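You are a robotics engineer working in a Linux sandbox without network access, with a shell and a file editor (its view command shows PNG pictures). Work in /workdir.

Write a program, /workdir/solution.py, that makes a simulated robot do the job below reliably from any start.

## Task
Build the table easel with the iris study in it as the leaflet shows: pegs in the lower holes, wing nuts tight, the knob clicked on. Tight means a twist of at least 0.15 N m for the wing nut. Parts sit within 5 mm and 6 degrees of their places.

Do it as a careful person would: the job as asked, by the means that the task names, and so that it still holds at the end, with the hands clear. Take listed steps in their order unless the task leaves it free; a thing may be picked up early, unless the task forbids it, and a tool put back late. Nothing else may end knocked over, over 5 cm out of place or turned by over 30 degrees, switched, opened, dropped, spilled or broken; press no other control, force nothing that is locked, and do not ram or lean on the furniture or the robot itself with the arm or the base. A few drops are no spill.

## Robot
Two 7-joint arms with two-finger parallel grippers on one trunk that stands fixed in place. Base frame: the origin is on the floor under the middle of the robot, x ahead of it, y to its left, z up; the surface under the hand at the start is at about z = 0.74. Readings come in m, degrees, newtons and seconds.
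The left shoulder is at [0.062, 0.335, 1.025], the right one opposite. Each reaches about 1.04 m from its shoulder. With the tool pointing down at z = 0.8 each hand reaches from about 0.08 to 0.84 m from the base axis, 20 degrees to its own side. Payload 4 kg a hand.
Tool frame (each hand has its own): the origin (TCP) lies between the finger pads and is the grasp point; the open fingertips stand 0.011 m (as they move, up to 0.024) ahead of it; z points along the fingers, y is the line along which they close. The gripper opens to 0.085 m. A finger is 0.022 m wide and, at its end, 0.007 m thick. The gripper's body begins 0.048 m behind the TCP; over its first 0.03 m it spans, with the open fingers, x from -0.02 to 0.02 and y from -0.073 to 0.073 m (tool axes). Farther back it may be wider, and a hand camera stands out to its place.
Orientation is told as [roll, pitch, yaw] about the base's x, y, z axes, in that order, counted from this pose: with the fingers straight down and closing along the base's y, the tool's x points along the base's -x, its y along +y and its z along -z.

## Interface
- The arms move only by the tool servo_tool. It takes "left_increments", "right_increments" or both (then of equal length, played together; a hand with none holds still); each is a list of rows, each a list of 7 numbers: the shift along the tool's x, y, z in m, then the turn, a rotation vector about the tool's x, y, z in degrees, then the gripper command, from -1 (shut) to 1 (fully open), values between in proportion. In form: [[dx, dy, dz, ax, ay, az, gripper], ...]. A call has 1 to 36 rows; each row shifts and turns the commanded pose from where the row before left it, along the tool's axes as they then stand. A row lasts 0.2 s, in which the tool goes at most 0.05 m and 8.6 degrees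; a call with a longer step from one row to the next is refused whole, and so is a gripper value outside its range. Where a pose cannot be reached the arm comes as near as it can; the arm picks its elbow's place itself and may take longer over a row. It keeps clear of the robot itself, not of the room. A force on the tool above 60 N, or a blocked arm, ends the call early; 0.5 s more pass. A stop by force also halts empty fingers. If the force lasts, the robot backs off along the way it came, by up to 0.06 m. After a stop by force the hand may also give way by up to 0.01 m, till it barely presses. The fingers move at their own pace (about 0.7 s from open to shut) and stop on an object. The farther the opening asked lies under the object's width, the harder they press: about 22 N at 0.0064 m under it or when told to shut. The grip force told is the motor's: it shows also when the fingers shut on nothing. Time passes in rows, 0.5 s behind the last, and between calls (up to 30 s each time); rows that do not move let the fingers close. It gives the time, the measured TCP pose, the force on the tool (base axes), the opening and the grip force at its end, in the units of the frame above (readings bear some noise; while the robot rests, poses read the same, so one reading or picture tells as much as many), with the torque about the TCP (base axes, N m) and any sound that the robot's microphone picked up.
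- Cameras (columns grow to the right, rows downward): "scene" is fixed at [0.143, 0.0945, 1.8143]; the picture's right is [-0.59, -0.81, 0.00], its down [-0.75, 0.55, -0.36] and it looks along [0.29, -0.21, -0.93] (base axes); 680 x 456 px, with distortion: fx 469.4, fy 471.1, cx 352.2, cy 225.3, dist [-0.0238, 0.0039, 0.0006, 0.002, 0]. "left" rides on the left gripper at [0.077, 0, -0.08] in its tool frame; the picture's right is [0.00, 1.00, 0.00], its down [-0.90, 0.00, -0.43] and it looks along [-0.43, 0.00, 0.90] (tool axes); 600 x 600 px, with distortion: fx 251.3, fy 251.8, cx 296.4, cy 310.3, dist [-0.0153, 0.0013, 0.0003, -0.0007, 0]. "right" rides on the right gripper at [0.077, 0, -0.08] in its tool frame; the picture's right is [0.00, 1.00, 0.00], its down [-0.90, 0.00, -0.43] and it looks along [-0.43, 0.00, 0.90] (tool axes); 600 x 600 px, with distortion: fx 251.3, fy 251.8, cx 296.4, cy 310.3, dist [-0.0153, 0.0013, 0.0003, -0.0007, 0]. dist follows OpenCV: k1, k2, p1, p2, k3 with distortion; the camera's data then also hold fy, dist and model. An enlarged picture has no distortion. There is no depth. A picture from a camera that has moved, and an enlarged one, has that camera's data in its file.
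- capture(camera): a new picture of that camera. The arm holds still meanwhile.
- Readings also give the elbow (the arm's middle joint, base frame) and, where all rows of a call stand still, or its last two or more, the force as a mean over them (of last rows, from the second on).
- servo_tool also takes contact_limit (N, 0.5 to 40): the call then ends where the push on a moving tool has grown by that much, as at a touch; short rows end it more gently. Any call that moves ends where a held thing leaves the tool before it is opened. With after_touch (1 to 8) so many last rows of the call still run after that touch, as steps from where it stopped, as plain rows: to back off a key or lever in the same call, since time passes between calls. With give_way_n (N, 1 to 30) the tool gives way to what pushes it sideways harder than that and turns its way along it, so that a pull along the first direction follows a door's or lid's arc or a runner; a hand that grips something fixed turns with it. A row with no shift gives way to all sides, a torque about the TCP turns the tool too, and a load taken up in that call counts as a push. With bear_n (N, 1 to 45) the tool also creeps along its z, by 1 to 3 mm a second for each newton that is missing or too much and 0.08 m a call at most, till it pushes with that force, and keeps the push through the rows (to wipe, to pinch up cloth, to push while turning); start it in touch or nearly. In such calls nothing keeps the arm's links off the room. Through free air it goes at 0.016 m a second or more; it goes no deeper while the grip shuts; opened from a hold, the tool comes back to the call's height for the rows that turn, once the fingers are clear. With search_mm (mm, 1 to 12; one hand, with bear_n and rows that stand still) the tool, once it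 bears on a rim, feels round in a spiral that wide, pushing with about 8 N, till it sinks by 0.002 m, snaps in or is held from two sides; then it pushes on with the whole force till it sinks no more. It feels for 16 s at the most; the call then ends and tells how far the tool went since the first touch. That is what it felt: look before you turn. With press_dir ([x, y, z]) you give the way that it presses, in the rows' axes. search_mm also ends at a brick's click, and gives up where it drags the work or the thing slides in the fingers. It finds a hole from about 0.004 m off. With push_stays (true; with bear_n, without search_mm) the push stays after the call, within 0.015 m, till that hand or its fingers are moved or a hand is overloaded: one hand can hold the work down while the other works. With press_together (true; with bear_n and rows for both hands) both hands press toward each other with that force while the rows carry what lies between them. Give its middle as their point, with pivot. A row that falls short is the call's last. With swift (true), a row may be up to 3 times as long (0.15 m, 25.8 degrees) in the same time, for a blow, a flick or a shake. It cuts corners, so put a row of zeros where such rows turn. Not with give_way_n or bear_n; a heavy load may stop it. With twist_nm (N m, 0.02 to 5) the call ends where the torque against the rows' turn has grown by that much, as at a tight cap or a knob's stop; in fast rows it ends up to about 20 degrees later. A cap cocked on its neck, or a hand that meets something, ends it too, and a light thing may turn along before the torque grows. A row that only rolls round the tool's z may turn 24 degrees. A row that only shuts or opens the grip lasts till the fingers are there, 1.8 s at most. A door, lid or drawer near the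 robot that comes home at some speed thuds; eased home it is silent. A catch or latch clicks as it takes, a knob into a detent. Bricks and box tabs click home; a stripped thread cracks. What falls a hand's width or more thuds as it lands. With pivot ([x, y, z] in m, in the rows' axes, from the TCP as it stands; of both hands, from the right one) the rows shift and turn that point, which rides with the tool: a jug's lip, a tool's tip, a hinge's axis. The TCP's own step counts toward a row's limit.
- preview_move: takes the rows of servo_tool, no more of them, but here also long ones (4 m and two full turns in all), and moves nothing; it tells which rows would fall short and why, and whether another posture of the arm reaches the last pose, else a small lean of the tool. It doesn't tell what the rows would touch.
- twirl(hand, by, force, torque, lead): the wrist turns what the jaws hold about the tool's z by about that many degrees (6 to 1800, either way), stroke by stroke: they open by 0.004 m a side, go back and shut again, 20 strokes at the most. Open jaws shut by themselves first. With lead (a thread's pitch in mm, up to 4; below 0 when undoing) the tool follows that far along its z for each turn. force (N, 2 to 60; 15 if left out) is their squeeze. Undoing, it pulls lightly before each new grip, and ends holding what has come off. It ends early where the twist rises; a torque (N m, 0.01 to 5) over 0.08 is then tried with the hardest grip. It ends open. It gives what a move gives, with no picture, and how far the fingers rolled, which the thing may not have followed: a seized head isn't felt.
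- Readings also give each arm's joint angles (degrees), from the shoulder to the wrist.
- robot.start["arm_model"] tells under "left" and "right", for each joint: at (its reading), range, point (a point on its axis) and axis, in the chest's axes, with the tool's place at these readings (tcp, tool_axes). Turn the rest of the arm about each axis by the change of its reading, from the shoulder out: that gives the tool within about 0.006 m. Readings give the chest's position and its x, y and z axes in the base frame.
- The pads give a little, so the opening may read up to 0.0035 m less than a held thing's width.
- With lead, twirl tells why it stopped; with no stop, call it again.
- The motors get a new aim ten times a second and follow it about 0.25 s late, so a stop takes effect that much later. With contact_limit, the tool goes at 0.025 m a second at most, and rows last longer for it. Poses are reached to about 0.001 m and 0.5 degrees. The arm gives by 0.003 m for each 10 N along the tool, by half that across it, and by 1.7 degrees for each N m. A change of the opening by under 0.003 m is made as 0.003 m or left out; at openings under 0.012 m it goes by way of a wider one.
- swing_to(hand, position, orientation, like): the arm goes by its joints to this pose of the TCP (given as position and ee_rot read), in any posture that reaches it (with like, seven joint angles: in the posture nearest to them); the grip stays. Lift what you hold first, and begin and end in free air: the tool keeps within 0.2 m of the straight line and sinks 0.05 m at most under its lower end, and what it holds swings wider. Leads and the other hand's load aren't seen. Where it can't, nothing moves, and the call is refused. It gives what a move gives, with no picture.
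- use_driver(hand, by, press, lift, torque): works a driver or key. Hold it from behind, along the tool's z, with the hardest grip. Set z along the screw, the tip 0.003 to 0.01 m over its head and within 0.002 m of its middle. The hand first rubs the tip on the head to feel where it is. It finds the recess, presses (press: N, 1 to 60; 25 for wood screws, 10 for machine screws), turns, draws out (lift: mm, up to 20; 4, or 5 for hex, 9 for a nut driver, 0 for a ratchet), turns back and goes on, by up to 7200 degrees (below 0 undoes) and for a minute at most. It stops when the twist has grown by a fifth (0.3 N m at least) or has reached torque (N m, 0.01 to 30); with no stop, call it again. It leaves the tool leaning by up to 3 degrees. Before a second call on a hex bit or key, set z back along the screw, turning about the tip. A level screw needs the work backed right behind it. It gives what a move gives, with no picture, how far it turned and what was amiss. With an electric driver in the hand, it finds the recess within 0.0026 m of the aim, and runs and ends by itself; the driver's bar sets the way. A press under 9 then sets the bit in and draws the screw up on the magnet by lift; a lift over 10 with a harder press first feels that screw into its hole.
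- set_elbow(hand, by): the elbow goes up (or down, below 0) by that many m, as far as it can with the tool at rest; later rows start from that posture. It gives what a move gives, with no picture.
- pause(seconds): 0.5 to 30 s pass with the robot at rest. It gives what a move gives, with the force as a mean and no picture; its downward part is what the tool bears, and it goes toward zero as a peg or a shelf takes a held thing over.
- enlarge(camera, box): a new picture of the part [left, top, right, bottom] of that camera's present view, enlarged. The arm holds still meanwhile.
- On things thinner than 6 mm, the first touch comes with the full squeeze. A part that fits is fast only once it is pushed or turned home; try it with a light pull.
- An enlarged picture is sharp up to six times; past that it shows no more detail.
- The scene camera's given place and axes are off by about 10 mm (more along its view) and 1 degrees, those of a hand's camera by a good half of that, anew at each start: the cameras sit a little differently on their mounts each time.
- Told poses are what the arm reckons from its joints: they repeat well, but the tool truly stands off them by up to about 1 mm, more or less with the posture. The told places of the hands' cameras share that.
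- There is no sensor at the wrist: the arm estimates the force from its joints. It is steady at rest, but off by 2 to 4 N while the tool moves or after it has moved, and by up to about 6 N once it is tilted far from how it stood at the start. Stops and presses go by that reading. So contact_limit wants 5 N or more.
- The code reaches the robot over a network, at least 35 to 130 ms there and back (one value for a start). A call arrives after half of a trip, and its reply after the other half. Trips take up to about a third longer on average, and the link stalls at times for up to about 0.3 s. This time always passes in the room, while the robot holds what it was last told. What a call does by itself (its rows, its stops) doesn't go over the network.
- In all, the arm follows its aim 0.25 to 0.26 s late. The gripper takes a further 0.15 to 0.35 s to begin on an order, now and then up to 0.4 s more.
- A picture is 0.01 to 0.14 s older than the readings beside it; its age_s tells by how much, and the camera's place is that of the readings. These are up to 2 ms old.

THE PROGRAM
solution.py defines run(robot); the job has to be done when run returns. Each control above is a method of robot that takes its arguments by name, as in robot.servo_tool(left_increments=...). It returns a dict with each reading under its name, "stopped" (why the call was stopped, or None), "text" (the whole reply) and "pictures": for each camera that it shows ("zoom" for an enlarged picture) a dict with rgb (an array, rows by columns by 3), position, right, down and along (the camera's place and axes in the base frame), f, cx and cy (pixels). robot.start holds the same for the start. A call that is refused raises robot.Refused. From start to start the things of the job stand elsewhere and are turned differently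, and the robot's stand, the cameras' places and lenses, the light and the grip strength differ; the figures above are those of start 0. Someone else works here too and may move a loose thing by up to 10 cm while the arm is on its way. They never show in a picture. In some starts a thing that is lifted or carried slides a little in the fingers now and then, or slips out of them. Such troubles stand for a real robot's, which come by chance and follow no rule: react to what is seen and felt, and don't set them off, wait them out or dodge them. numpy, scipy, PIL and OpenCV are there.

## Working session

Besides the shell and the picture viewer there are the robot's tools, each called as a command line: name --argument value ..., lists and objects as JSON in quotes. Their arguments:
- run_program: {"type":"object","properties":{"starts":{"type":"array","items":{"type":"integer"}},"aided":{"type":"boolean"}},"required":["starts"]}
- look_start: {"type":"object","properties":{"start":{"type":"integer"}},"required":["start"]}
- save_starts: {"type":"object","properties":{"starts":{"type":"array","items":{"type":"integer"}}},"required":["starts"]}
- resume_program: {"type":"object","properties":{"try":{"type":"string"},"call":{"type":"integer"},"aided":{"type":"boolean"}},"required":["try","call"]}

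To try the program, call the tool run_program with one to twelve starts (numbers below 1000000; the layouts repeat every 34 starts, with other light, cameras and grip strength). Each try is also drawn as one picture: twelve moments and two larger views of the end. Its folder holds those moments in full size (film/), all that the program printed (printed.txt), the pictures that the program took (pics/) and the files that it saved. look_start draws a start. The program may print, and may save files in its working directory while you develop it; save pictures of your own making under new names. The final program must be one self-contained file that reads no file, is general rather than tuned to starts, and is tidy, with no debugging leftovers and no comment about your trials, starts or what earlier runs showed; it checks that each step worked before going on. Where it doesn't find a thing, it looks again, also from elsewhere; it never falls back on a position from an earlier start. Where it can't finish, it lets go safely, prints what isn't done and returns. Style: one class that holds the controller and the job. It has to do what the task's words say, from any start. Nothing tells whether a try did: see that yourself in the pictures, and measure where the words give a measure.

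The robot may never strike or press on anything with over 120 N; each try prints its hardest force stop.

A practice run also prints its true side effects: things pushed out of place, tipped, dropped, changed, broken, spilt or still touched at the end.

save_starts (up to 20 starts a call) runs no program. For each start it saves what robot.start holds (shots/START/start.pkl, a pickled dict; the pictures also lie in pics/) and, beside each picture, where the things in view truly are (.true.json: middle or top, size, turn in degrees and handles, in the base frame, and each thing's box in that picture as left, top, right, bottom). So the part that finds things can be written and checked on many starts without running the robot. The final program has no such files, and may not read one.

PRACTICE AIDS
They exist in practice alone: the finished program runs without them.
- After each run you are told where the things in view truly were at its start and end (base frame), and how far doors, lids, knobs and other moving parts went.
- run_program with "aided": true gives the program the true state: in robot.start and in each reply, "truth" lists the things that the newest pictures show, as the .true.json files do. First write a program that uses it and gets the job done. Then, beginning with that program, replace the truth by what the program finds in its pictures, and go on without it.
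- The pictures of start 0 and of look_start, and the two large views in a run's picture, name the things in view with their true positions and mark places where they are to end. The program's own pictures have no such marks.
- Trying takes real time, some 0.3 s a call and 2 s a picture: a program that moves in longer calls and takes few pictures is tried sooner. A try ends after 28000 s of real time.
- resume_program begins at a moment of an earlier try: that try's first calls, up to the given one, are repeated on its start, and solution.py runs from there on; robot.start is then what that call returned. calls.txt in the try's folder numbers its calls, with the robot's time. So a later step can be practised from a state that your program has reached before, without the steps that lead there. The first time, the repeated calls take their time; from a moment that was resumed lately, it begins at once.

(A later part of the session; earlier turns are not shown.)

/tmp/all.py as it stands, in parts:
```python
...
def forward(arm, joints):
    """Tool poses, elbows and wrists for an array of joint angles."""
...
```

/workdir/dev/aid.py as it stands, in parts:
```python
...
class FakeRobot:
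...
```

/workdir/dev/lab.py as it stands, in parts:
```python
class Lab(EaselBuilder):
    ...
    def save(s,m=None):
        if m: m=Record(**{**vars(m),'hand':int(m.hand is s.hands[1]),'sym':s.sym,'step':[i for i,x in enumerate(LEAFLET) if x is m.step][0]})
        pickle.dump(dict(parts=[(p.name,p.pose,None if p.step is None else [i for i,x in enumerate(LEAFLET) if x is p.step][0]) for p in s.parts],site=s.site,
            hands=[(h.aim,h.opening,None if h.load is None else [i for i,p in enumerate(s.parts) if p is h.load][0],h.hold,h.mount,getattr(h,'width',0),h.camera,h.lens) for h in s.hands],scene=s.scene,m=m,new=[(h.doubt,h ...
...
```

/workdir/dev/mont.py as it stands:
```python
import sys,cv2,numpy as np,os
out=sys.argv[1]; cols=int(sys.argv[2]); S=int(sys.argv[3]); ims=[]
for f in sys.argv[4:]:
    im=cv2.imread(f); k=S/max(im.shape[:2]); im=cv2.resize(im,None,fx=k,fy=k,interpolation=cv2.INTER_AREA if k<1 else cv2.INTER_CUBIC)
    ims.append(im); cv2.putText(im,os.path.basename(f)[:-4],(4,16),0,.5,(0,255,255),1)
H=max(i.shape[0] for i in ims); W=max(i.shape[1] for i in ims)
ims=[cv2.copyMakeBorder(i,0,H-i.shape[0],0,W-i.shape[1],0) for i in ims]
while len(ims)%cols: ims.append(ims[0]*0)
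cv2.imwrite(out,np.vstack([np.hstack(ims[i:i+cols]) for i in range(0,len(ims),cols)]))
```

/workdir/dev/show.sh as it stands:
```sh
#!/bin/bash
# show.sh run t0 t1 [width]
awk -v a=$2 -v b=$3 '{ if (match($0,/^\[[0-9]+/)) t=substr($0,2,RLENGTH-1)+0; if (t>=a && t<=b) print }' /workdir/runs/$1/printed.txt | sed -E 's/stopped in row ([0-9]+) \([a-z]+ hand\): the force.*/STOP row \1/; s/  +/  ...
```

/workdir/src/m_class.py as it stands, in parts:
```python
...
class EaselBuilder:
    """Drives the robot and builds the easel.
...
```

View /tmp/m.png

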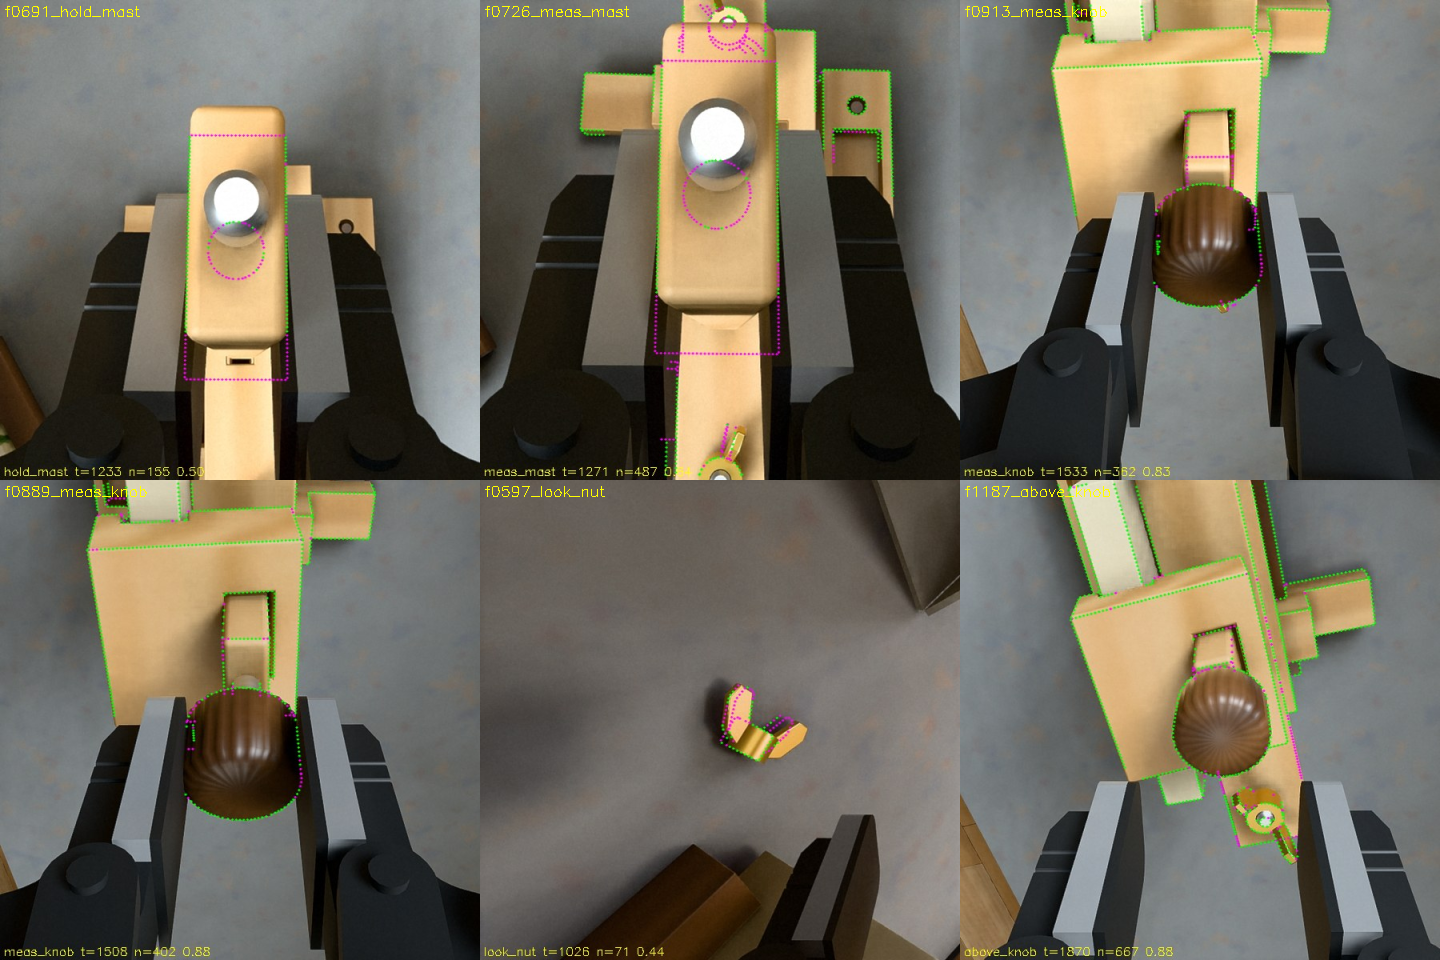

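```bash
cd /workdir; dev/show.sh 041_start6 0 2000 150 | sed -n '/PLAN 5 peg/,/PLAN 7/p' | grep -vE "swing|insight|<genexpr>|detect|STOP" | sed -E 's/ part \[[^]]*\]//' | cut -c1-150; echo; dev/show.sh 041_start11 0 2000 150 | sed -n '/PLAN 5 peg/,/PLAN 7/p' | grep -vE "swing|insight|<genexpr>|detect|STOP" | sed -E 's/ part \[[^]]*\]//; s/ mates.*F / F /' | cut -c1-130 | head -48; ls runs/041_start6/film | head -20
```

```text
[328 #220] PLAN 5 peg right seat 2.47 w 14 (0.591,-0.303,0.768) tilt 15 dir 82 camup -0.3 | (0.558,-0.049,0.828) tilt 33 dir 104 camup -0.2 cpu 0.79
[335 #222] look peg mark 0.76 True share 0.9 moved [-0.02 0.55] 0.22 true [0.03 -0.2 0. ]
[344 #229] hold True 61 0.69 slid [-0.69 0.14 -0.18] [-0.06 0.16 -0.21] true [-0.06 0.01 -0.43]
[344 #229] easel 251 0.83 [0.07 0.82 0.54 -4.37]
[346 #231] meas approach off [-0.19 -24.8 -0.16] [0.2 -0.02 0.04] mates [79. 0.86] F [-0.3 -1.3 0.7]
[347 #233] meas insert off [-0.09 -24.16 0.24] [0.16 -0.03 0.05] mates [81. 0.88] F [0.1 -1. 0.4]
[352 #238] easel 279 0.83 [-0.29 -0.32 0.48]
[352 #238] meas drive off [-0.06 -12.38 0.51] [0.15 0.07 0.12] mates [71. 0.87] F [-1.6 -2.6 0.1]
[353 #240] easel 286 0.76 [-0.03 0.07 0.37]
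[353 #240] meas drive off [0.44 -7.22 0.97] [0.34 -0. 0.12] mates [64. 0.89] F [-1.5 -1.6 1. ]
[355 #242] easel 302 0.67 [0.11 0.28 1.04]
[355 #242] meas drive off [-0.31 -0.51 1.01] [0.2 0.08 0.04] mates [57. 0.91] F [-1.8 -2.8 0.8]
[358 #245] seated True peg [44. 0.64] [-0.64 -0.74 0.28] [-0.01 0.1 -0.02] true [0.41 1.23 -1.84]
[358 #245] PLAN 6 peg left seat 2.44 w 14 (0.402,-0.118,0.768) tilt 15 dir -10 camup -0.3 | (0.638,-0.136,0.829) tilt 33 dir -20 camup -0.2 cpu 0.83
[370 #248] look peg mark 0.86 True share 0.88 moved [1.52 0.92] 0.24 true [-0.76 -0.27 0. ]
[379 #255] hold True 54 0.65 slid [-0.31 0.12 -0.46] [-0.02 -0.8 -0.05] true [-0.55 0.06 -0.68]
[379 #255] easel 257 0.81 [-0.15 1.63 0.29 -2.13]
[380 #257] meas approach off [-0.28 -23.29 -0.99] [0.48 -0.19 0.12] mates [85. 0.91] F [-0.1 -0.7 0.6]
[382 #259] meas insert off [-0.34 -23.81 -0.35] [-0.27 -0.13 -0.05] mates [82. 0.93] F [-0.9 -0.6 1.5]
[387 #264] easel 275 0.75 [-0.04 0.04 0.68]
[387 #264] meas drive off [0.09 -13.52 0.42] [-0.39 0.11 -0.16] mates [75. 0.84] F [-0.1 -0.6 0. ]
[388 #266] easel 287 0.6 [-0.19 -0.05 -1.58]
[388 #266] meas drive off [0.14 -6.75 0.34] [-0.07 -0.62 -0.15] mates [65. 0.88] F [-0.2 -1.8 1.5]
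[390 #268] easel 306 0.79 [0.29 0.05 -0.06]
[390 #268] meas drive off [0.3 -0.43 0.11] [0. -0.04 -0.17] mates [57. 0.88] F [-1.1 -0.6 1.7]
[394 #271] seated True peg [44. 0.73] [0.35 -0.62 -0.55] [-0.21 -0.3 -0.35] true [0.53 0.11 -1.16]
[394 #271] PLAN 7 trough right seat 1.01 w 34 (0.442,0.144,0.765) tilt 0 dir -134 camup -0.0 | (0.580,-0.127,0.786) tilt 0 dir 28 camup 0.0 cpu 0.94

[494 #267] PLAN 5 peg right seat 2.56 w 14 (0.434,-0.056,0.768) tilt 15 dir 70 camup -0.3 | (0.547,-0.029,0.828) tilt 33 dir 107 c
[505 #270] look peg mark 0.87 True share 0.86 moved [-0.41 0.85] 0.15 true [0.11 -1.09 0. ]
[514 #277] hold True 62 0.66 slid [0.56 -0.03 -1.44] [0.07 1.68 0.28] true [0.51 0.79 -0.86]
[514 #277] easel 276 0.89 [1.51 0.84 0.49 4.04]
[516 #279] meas approach off [-0.68 -23.52 -0.21] [0.07 -0.12 0.46] F [0.3 -2.6 0.3]
[517 #281] meas insert off [-0.46 -23.85 0.02] [0.05 -0.07 -0.09] F [0.5 -2.3 0.5]
[522 #286] easel 274 0.78 [-0.29 0.11 -12.47]
[522 #286] meas drive off [0.33 -14.77 0.6 ] [0.32 0.04 0.85] F [0.4 -2.2 0.2]
[524 #288] easel 253 0.82 [-0.11 -0.2 -0.35]
[524 #288] meas drive off [0.73 -23.28 0.44] [0.31 0.04 0.89] F [0.7 -0.6 0.3]
[529 #293] easel 282 0.87 [-0.17 0.16 4.01]
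[529 #293] meas drive off [0.48 -17.96 0.05] [0.36 0.05 1.4 ] F [-2.4 -4.5 0.4]
[531 #295] easel 256 0.86 [0.02 -0.5 -0.17]
[531 #295] meas drive off [0.48 -21.95 -0.48] [0.48 -0.02 1.54] F [0. -2.4 -0.8]
[535 #299] easel 275 0.79 [0.01 -0.34 2.81]
[535 #299] meas drive off [-0.48 -18.44 -1. ] [0.15 -0.07 1.49] F [-2.4 -4.2 -0.5]
[536 #301] easel 255 0.84 [-0.14 0.33 2.94]
[536 #301] meas drive off [0.02 -22.18 -0.79] [0.42 0.02 1.59] F [-0.5 -2.5 0.1]
[540 #305] easel 284 0.77 [-0.45 0.05 1.26]
[540 #305] meas drive off [0.77 -18.7 -0.6 ] [-0.09 0.18 1.56] F [-2.6 -5.9 2.3]
[541 #307] easel 256 0.88 [0. -0.22 0.42]
[541 #307] meas drive off [0.67 -22.53 -0.3 ] [0.13 0.17 1.54] F [-0.7 -1.5 0.5]
[545 #311] easel 279 0.78 [-0.4 -0.08 5.64]
[545 #311] meas drive off [1.31 -18.39 -0.57] [-0.16 -0.1 1.41] F [-2.9 -4.6 0.5]
[547 #313] easel 260 0.88 [0.04 -0.36 -3.28]
[547 #313] meas drive off [1.18 -21.88 -1.22] [-0.06 -0.25 1.63] F [0.5 -1.5 -0.5]
[551 #317] easel 288 0.78 [-0.54 0.16 3.84]
[551 #317] meas drive off [1.56 -18.5 -1.13] [0.1 0.22 1.61] F [-2.6 -4.4 0.9]
[552 #319] easel 255 0.86 [0.46 -0.4 -2.87]
[552 #319] meas drive off [1.24 -22.39 -0.54] [0.21 0.18 1.65] F [-0.7 -1.2 1.2]
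[556 #323] easel 284 0.83 [-0.5 0.12 3.79]
[556 #323] meas drive off [1.56 -18.54 -1.43] [-0.04 0.17 1.41] F [-2. -4.6 -0.6]
[557 #325] easel 256 0.88 [0.04 -0.17 -1.83]
[557 #325] meas drive off [1.47 -22. -0.69] [-0. 0.16 1.52] F [0.8 -1.8 -1.1]
[561 #329] easel 286 0.78 [-0.21 -0.18 4.36]
[561 #329] meas drive off [0.89 -17.97 -0.67] [-0.45 -0.23 1.48] F [-1.7 -2. -1. ]
[563 #331] easel 253 0.86 [-0.14 -0.01 -1.75]
[563 #331] meas drive off [1.39 -22.21 -0.82] [-0.25 -0.15 1.58] F [0.5 -1.9 -0.3]
[568 #336] easel 276 0.78 [-0.38 0.04 3.34]
[568 #336] meas drive off [0.84 -18.22 -1.54] [0.04 -0.06 1.62] F [-2.1 -3.8 -0.1]
[569 #338] easel 263 0.86 [0.14 -0.64 0.79]
[569 #338] meas drive off [0.89 -21.41 -0.26] [0.24 -0.01 1.74] F [0.8 -1.3 -0.7]
[573 #341] push drive left 2.42 F [-0.9 -3.8 1.2]
[573 #342] easel 266 0.78 [-0.66 0.62 -18.44]
[573 #342] meas drive off [2.29 -17.94 -1.57] [-0.26 0.01 0.68] F [-0.9 -3.8 1.2]
[575 #344] easel 261 0.87 [0.18 -0.54 -2.48]
[575 #344] meas drive off [1.24 -21.17 -0.69] [-0.05 0.01 0.84] F [-0.1 -0.1 -1.3]
With 5 parts in place: the peg does not go into its seat.
00_0s.png
01_77s.png
02_119s.png
03_188s.png
04_311s.png
05_434s.png
06_676s.png
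07_881s.png
08_1091s.png
09_1353s.png
10_1580s.png
11_1890s.png
```

```bash
cd /workdir/runs/041_start6; ls | grep -v "^f[0-9]\|^state" ; grep "seated" printed.txt | cut -c1-140; ls f0778* f0843* f0821* f0824* 2>/dev/null; python3 ../../dev/mont.py /tmp/m.png 2 600 f0778_easel.jpg f0778_easel1.jpg
```

```text
calls.txt
film
film.png
pics
printed.txt
solution.py
[154 #94]   seated True foot [146.     0.94] [-0.4   0.04  0.94] [-0.11 -0.08  0.01] true [ 0.07  0.17 -0.38]
[219 #153]   seated True foot [153.     0.94] [0.34 0.02 0.1 ] [0.09 0.37 0.08] true [ 0.31  0.01 -0.1 ]
[251 #175]   seated True upright [108.     0.93] [-0.11 -0.59  0.5 ] [-0.2   0.09  0.63] true [ 0.29  0.33 -1.52]
[328 #220]   seated True upright [133.     0.93] [ 0.46  0.69 -0.22] [0.09 0.04 0.48] true [-0.17  1.81  0.22]
[358 #245]   seated True peg [44.    0.64] [-0.64 -0.74  0.28] [-0.01  0.1  -0.02] true [ 0.41  1.23 -1.84]
[394 #271]   seated True peg [44.    0.73] [ 0.35 -0.62 -0.55] [-0.21 -0.3  -0.35] true [ 0.53  0.11 -1.16]
[531 #354]   seated True trough [307.     0.87] [ 0.5   0.72 -0.32] [ 0.    0.05 -0.05] true [-0.94  0.06 -0.35]
[629 #401]   seated True ledge [207.     0.94] [ 0.02 -0.16 -1.02] [0.19 0.21 0.1 ] true [-0.23 -0.37 -0.35]
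[670 #428]   seated True rail [177.     0.97] [-0.25 -1.07  0.86] [ 0.15 -0.04 -0.07] true [ 0.3  -0.6  -0.56]
[728 #453]   seated True rail [480.     0.92] [ 0.22 -1.37  0.28] [ 0.07 -0.13 -0.15] true [-0.78 -0.22  0.05]
[806 #497]   seated True nut [96.    0.81] [-0.1  -0.72  0.48] [ 0.15  0.   32.67] true [0.16 0.37 0.53]
[1022 #601]   seated True nut [74.    0.78] [ 0.71 -0.42  1.16] [   0.7    -0.32 -104.89] true [ 0.07  0.12 -1.5 ]
[1186 #670]   seated True nut [79.    0.77] [ 0.07 -0.21 -5.77] [-0.09  0.17 46.75] true [0.29 0.84 0.25]
[1335 #778]   seated True nut [79.    0.44] [ 0.45 -0.67 -5.63] [-0.04  0.06 41.76] true [-0.47  1.32  0.86]
[1398 #810]   seated True mast [41.    0.49] [-0.06  0.19  2.08] [ 0.05 -0.07  1.  ] true [-0.54  0.07 -2.25]
[1444 #843]   seated True study [91.  1.] [-0.98 -0.51 -0.77] [-0.22 -0.51  0.12] true [-1.24  0.56  0.2 ]
[1483 #869]   seated True clamp [139.     0.84] [-0.72  0.42 -1.05] [-1.98  0.19  0.4 ] true [-0.75  0.62  0.19]
[1594 #961]   seated True clamp [224.     0.74] [ 1.37 -0.61 -1.91] [-3.54 -1.09  0.86] true [-0.98  1.14  0.28]
[1702 #1050]   seated True clamp [241.     0.92] [-0.11 -0.5  -2.13] [-5.16 -0.24  0.69] true [-0.32  0.86  0.  ]
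[1810 #1138]   seated True clamp [180.     0.91] [ 0.95 -0.38 -2.4 ] [-4.16 -0.75  0.51] true [-0.32  0.73 -0.04]
[1869 #1185]   seated True knob [49.    0.88] [ 0.08 -0.02  2.76] [ 0.51  0.29 -0.93] true [ 0.3   0.28 -2.21]
f0778_easel.jpg
f0778_easel1.jpg
f0778_seated_nut.jpg
f0778_seated_nut1.jpg
f0821_meas_study.jpg
f0824_meas_study.jpg
f0843_seated_study.jpg
```

View /tmp/m.png

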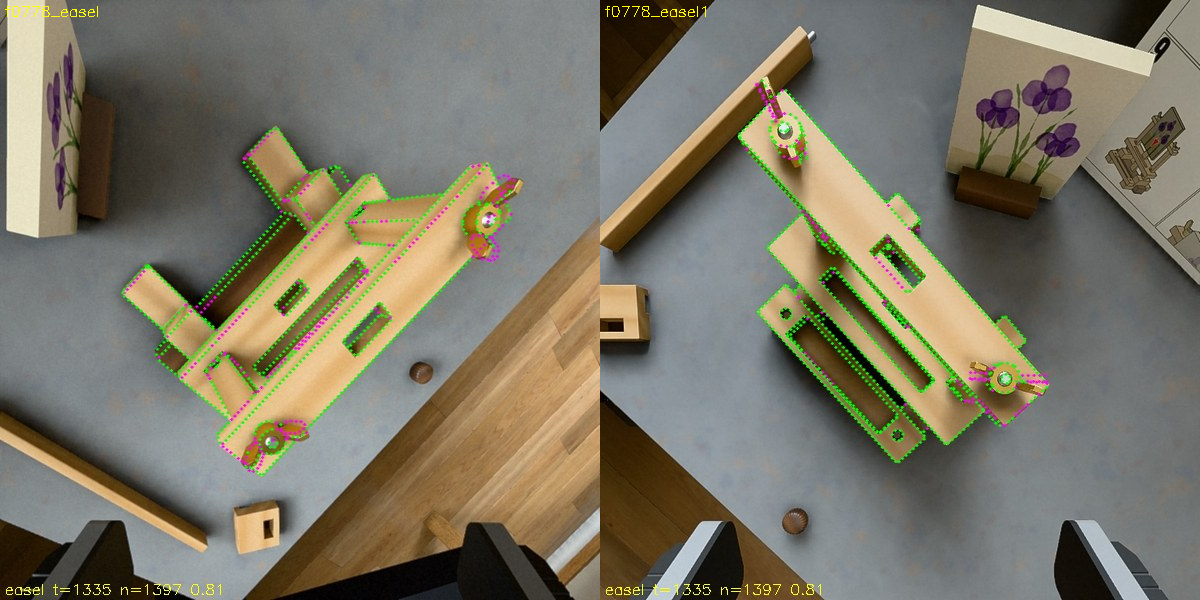

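```bash
cd /workdir/runs/041_start6; python3 -c "
from PIL import Image
im=Image.open('film.png'); print(im.size)
w,h=im.size
im.crop((0,int(h*.55),w,h)).save('/tmp/m.png')
print(Image.open('film/11_1890s.png').size)"; ls pics | tail -3; cat pics/$(ls pics | grep json | tail -1) | head -c 600
```

```text
(1280, 1000)
(640, 400)
989_zoom.png
996_zoom.json
996_zoom.png
{"position": [0.5583, -0.0092, 1.1002], "right": [0.74, 0.6726, 0.002], "down": [0.5702, -0.6291, 0.5283], "along": [0.3567, -0.3898, -0.849], "f": 730.0, "cx": 302.1, "cy": 142.7, "age_s": 0.025}
```

View /tmp/m.png

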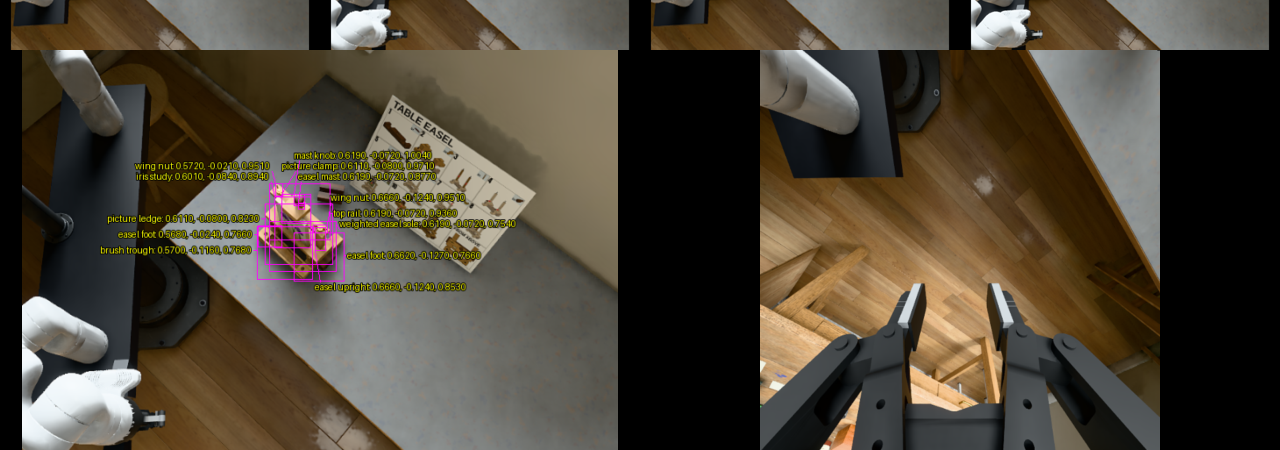

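```bash
cd /workdir; dev/show.sh 041_start6 394 520 170 | grep -vE "swing|insight|<genexpr>|STOP" | sed -E 's/ part \[[^]]*\]//; s/ mates.*F / F /; s/ cpu.*//' | cut -c1-160 | head -48; echo; dev/show.sh 041_start11 0 2000 170 | grep -B7 -A4 "ledge did not come" | cut -c1-170;  echo; dev/show.sh 041_start8 0 2000 170 | grep -B4 -A6 "upright is not where" | cut -c1-170; grep "out of reach" runs/041_start*/printed.txt | cut -c1-420
```

```text
[394 #271] seated True peg [44. 0.73] [0.35 -0.62 -0.55] [-0.21 -0.3 -0.35] true [0.53 0.11 -1.16]
[394 #271] PLAN 7 trough right seat 1.01 w 34 (0.442,0.144,0.765) tilt 0 dir -134 camup -0.0 | (0.580,-0.127,0.786) tilt 0 dir 28 camup 0.0
[405 #274] look trough mark 0.87 True share 0.79 moved [-0.64 -1.16] 0.03 true [-0.04 0.41 0. ]
[413 #279] ['advance', 'pick', 'run_through'] F [-0.3 -1.2 0.8] stopped in row 5 (right hand): the held thing left the tool; the comma [] []
[413 #279] LOSE trough feel_load
With 7 parts in place: the trough slipped out of the fingers.
[418 #283] detect right 0.72 [('trough', [0.439, 0.138, 0.748])]
[418 #283] LOSE trough disbelieve
With 7 parts in place: there is no way to bring the trough to its seat.
[418 #284] detect right 0.72 [('trough', [0.439, 0.138, 0.748])]
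[418 #284] LOSE trough disbelieve
With 7 parts in place: there is no way to bring the trough to its seat.
[418 #285] detect right 0.72 [('trough', [0.439, 0.138, 0.748])]
[418 #285] LOSE trough disbelieve
With 7 parts in place: there is no way to bring the trough to its seat.
[418 #286] detect right 0.72 []
[434 #288] detect scene 0.72 []
[442 #293] detect left 0.72 []
[442 #293] detect left 0.66 [('trough', [0.44, 0.138, 0.748])]
[442 #293] LOSE trough disbelieve
With 7 parts in place: there is no way to bring the trough to its seat.
[442 #294] detect left 0.72 []
[451 #296] detect scene 0.72 []
[458 #300] detect left 0.72 []
[458 #300] detect left 0.66 []
[463 #302] detect scene 0.66 []
[463 #303] detect scene 0.66 []
[463 #304] detect scene 0.66 []
[463 #305] detect scene 0.66 []
[463 #306] detect scene 0.66 []
[463 #307] detect scene 0.66 []
[463 #308] detect scene 0.66 []
[463 #309] detect scene 0.66 []
[470 #311] detect left 0.66 [('trough', [0.426, 0.121, 0.748])]
[470 #311] LOSE trough disbelieve
With 7 parts in place: there is no way to bring the trough to its seat.
[470 #312] detect left 0.72 []
[478 #314] detect scene 0.72 []
[485 #318] detect left 0.72 []
[485 #318] detect left 0.66 []
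[490 #320] detect scene 0.66 []
[490 #321] detect scene 0.66 []
[490 #322] detect scene 0.66 []
[490 #323] detect scene 0.66 []
[490 #324] detect scene 0.66 []
[490 #325] detect scene 0.66 []
[490 #326] detect scene 0.66 []
[490 #327] detect scene 0.66 []

[703 #442] meas drive off [0.1 -0.01 0. ] [0.06 0.16 0.05] part [370. 0.96] mates [26. 0.96] [93. 0.98] F [-0.8 0.2 3.6]
[706 #445] seated True trough [304. 0.9] [-0.05 0.28 0.09] [0.24 0.15 -0.07] true [0.18 -0.18 -0.39]
[706 #445] PLAN 8 ledge right seat 5.07 w 58 (0.876,-0.264,0.764) tilt 30 dir 29 camup -0.5 | (0.579,0.039,0.841) tilt 30 dir -60 camup -0.5 cpu 0.02
[708 #446] swing 2 left [36. 49. -2. 43. 2. 88. 23.] -> [-78. 13. -80. 79. 13. 99. 116.] 
[716 #448] swing 2 right [-10. 2. 32. 92. -1. 86. 132.] -> [-12. 70. -40. 42. -151. -48. 19.] 
[724 #450] look ledge mark 0.92 True share 0.94 moved [-0.15 0.76] 0.01 true [0.19 -0.46 0. ]
[732 #455] LOSE ledge pick
With 8 parts in place: the ledge did not come between the fingers.
[737 #458] detect right 0.72 [('ledge', [1.028, -0.248, 0.748])] cpu 0.74
[737 #458] PLAN 8 ledge right seat 6.04 w 58 (0.950,-0.294,0.763) tilt 45 dir 31 camup 0.7 | (0.577,0.043,0.841) tilt 45 dir -60 camup 0.7 cpu 0.27
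[744 #460] look ledge mark 0.94 True share 0.92 moved [-0.97 0.18] 0.12 true [1.96 -0.11 0. ]
[754 #466] swing 2 right [-4. 58. 11. 30. -41. 60. 48.] -> [54. 50. 0. 30. 45. 114. -100.] load

[367 #205] PLAN 4 upright right stage 4.8 w 18 (0.844,-0.007,0.769) tilt 30 dir 43 camup 0.5 | (0.685,-0.203,0.769) tilt 30 dir -50 camup 0.5 cpu 1.29
[367 #205] swing 2 left [-35. 44. -30. 131. -123. 38. 4.] -> [-80. 13. -80. 90. 13. 88. 115.] 
[381 #208] look upright mark 0.0 True share 0.0 moved [-0.02 0.02] 0.0 true [51.8 -70.41 0. ]
[381 #208] LOSE upright disbelieve
With 4 parts in place: the upright is not where it was.
[381 #209] detect right 0.72 [('upright', [0.915, -0.063, 0.749])] cpu 0.4
[381 #209] PLAN 4 upright right stage 4.58 w 18 (0.873,-0.082,0.769) tilt 30 dir 23 camup 0.5 | (0.670,-0.184,0.769) tilt 30 dir -50 camup 0.5 cpu 0.82
[385 #211] look upright mark 1.0 True share 0.99 moved [-1.23 0.27] 0.05 true [-2.14 0.96 -0. ]
[395 #218] hold True 152 0.98 slid [0.02 -0.58 -1.34] [-0.06 0.27 -0.03] true [-2.11 0.08 -0.9 ]
[398 #220] ['push', 'push'] F [-2.4 3. 0.3] STOP row 4
[398 #220] push lay left 1.89 F [-2.4 3. 0.3]
runs/041_start11/printed.txt:[443 #239]     call servo_tool ['bring', 'travel', 'run_through'] F [ 1.  -0.5 -0.8] None [] ["right hand out of reach, approached as far as the arm can: row 16 (row 16: the arm would meet the robot's body; short by 0.032 m and 3.0 degrees)"]
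runs/041_start8/printed.txt:[833 #499]     call servo_tool ['lay', 'travel', 'run_through'] F [-0.6  0.3 -1.4] None [] ["left hand out of reach, approached as far as the arm can: row 14 (row 14: the arm would meet the robot's body; short by 0.03 m and 2.0 degrees)"]
```

```bash
cd /workdir; cat dev/load.py; grep -nE "^ *(238|239|240)\b" runs/041_start11/calls.txt | cut -c1-300; cat > /tmp/t.py <<'E'
exec(open('/workdir/dev/load.py').read())
b=EaselBuilder(FakeRobot(8)); h=b.hands[0]
p,e,w=forward(h.arm,[58.8,0.9,-29.1,80.7,27.1,88.6,118.7]); print(p.round(3),e.round(3),w.round(3))
E
python3 /tmp/t.py; grep -A3 "#239" runs/041_start11/printed.txt | cut -c1-250;  grep -B3 "#239" runs/041_start11/printed.txt | cut -c1-250 | head -4
```

```text
import sys,pickle,time,glob,json
sys.path.insert(0,'/workdir/dev')
_src=''.join(open(f).read() for f in sorted(glob.glob('/workdir/src/[a-z]_*.py')))
open('/tmp/all.py','w').write(_src)
exec(compile(_src,'/tmp/all.py','exec'))
exec(open('/workdir/dev/aid.py').read())
np.set_printoptions(precision=4,suppress=True,linewidth=160)
238:238 445.9 s swing_to
239:239 447.3 s servo_tool
240:240 447.4 s enlarge
[[-0.794  0.405  0.454  0.213]
 [ 0.385  0.912 -0.139 -0.024]
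 [-0.471  0.064 -0.88   1.22 ]
 [ 0.     0.     0.     1.   ]] [0.073 0.331 1.446] [0.072 0.019 1.492]
[443 #239]     call servo_tool ['bring', 'travel', 'run_through'] F [ 1.  -0.5 -0.8] None [] ["right hand out of reach, approached as far as the arm can: row 16 (row 16: the arm would meet the robot's body; short by 0.032 m and 3.0 degrees)"]
[443 #239]     OFF ['look_around', 'bring', 'travel', 'run_through'] 418.86 39.72 F [ 1.  -0.5 -0.8] [ 51.4  16.3 -55.8  55.4  55.1 110.4 -51.5] time: 442.6
[443 #239]     swing 2 right [ 51.  16. -56.  55.  55. 110. -52.] -> [ 46.  38.   0.  65.  20.  78. -50.] 
[451 #244]   easel 911 0.91 [ 0.89 -0.21 -0.51  7.02]
[451 #244]   seated True upright [169.     0.88] [-0.21 -0.13  0.14] [ 0.01 -0.14 -0.09] true [ 0.49 -1.09  0.22]
[451 #244] PLAN 4 upright right seat 3.64 w 18 (0.544,0.098,0.768) tilt 15 dir -170 camup 0.3 | (0.646,-0.114,0.835) tilt 75 dir 45 camup -1.0 cpu 0.66
[437 #238]   look upright mark 0.97 True share 0.96 moved [-0.59 -0.2 ] 0.09 true [ 0.59 -0.96  0.  ]
[437 #238]   verify right peg 0.86, (mast 0.99), clamp 0.80
[437 #238] REVIEW
[443 #239]     call servo_tool ['bring', 'travel', 'run_through'] F [ 1.  -0.5 -0.8] None [] ["right hand out of reach, approached as far as the arm can: row 16 (row 16: the arm would meet the robot's body; short by 0.032 m and 3.0 degrees)"]
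```

```bash
cd /workdir/runs/041_start6; grep -E "look knob" printed.txt | cut -c1-120; ls f*_look_knob.jpg; ls pics | grep -E "^(87[0-9]|118[0-9])_" | head; cat > /tmp/t.py <<'E'
import cv2,glob,numpy as np
ims=[]
for f in [sorted(glob.glob('f*_look_knob.jpg'))[0],sorted(glob.glob('f*_hold_knob.jpg'))[0],'f1185_seated_knob.jpg']:
    im=cv2.imread(f); g=(im[...,1]>200)&(im[...,0]<90)&(im[...,2]<90)
    ims.append(cv2.resize(im,(600,600)))
cv2.imwrite('/tmp/m.png',np.hstack(ims))
E
python3 /tmp/t.py
```

```text
[1487 #871]   look knob mark 0.81 True share 0.7 moved [ 0.58 -0.99] 3.26 true [0.12 1.73 0.  ]
[1580 #954]   look knob mark 0.84 True share 0.74 moved [-0.34  0.24] 2.12 true [0.55 1.24 0.  ]
[1603 #963]   look knob mark 0.74 True share 0.8 moved [0.72 1.85] 0.82 true [-0.16 -0.62  0.  ]
[1690 #1044]   look knob mark 0.75 True share 0.83 moved [-0.11  0.34] 1.24 true [-0.28 -0.29  0.  ]
[1710 #1052]   look knob mark 0.84 True share 0.75 moved [ 0.81 -1.65] 4.61 true [-1.09  1.36  0.  ]
[1802 #1133]   look knob mark 0.8 True share 0.73 moved [-1.12  1.36] 0.04 true [-0.41  0.78  0.  ]
[1817 #1140]   look knob mark 0.88 True share 0.82 moved [-2.1   0.15] 0.02 true [1.69 0.63 0.  ]
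f0871_look_knob.jpg
f0954_look_knob.jpg
f0963_look_knob.jpg
f1044_look_knob.jpg
f1052_look_knob.jpg
f1133_look_knob.jpg
f1140_look_knob.jpg
1184_zoom.json
1184_zoom.png
1188_zoom.json
1188_zoom.png
875_zoom.json
875_zoom.png
877_zoom.json
877_zoom.png
```

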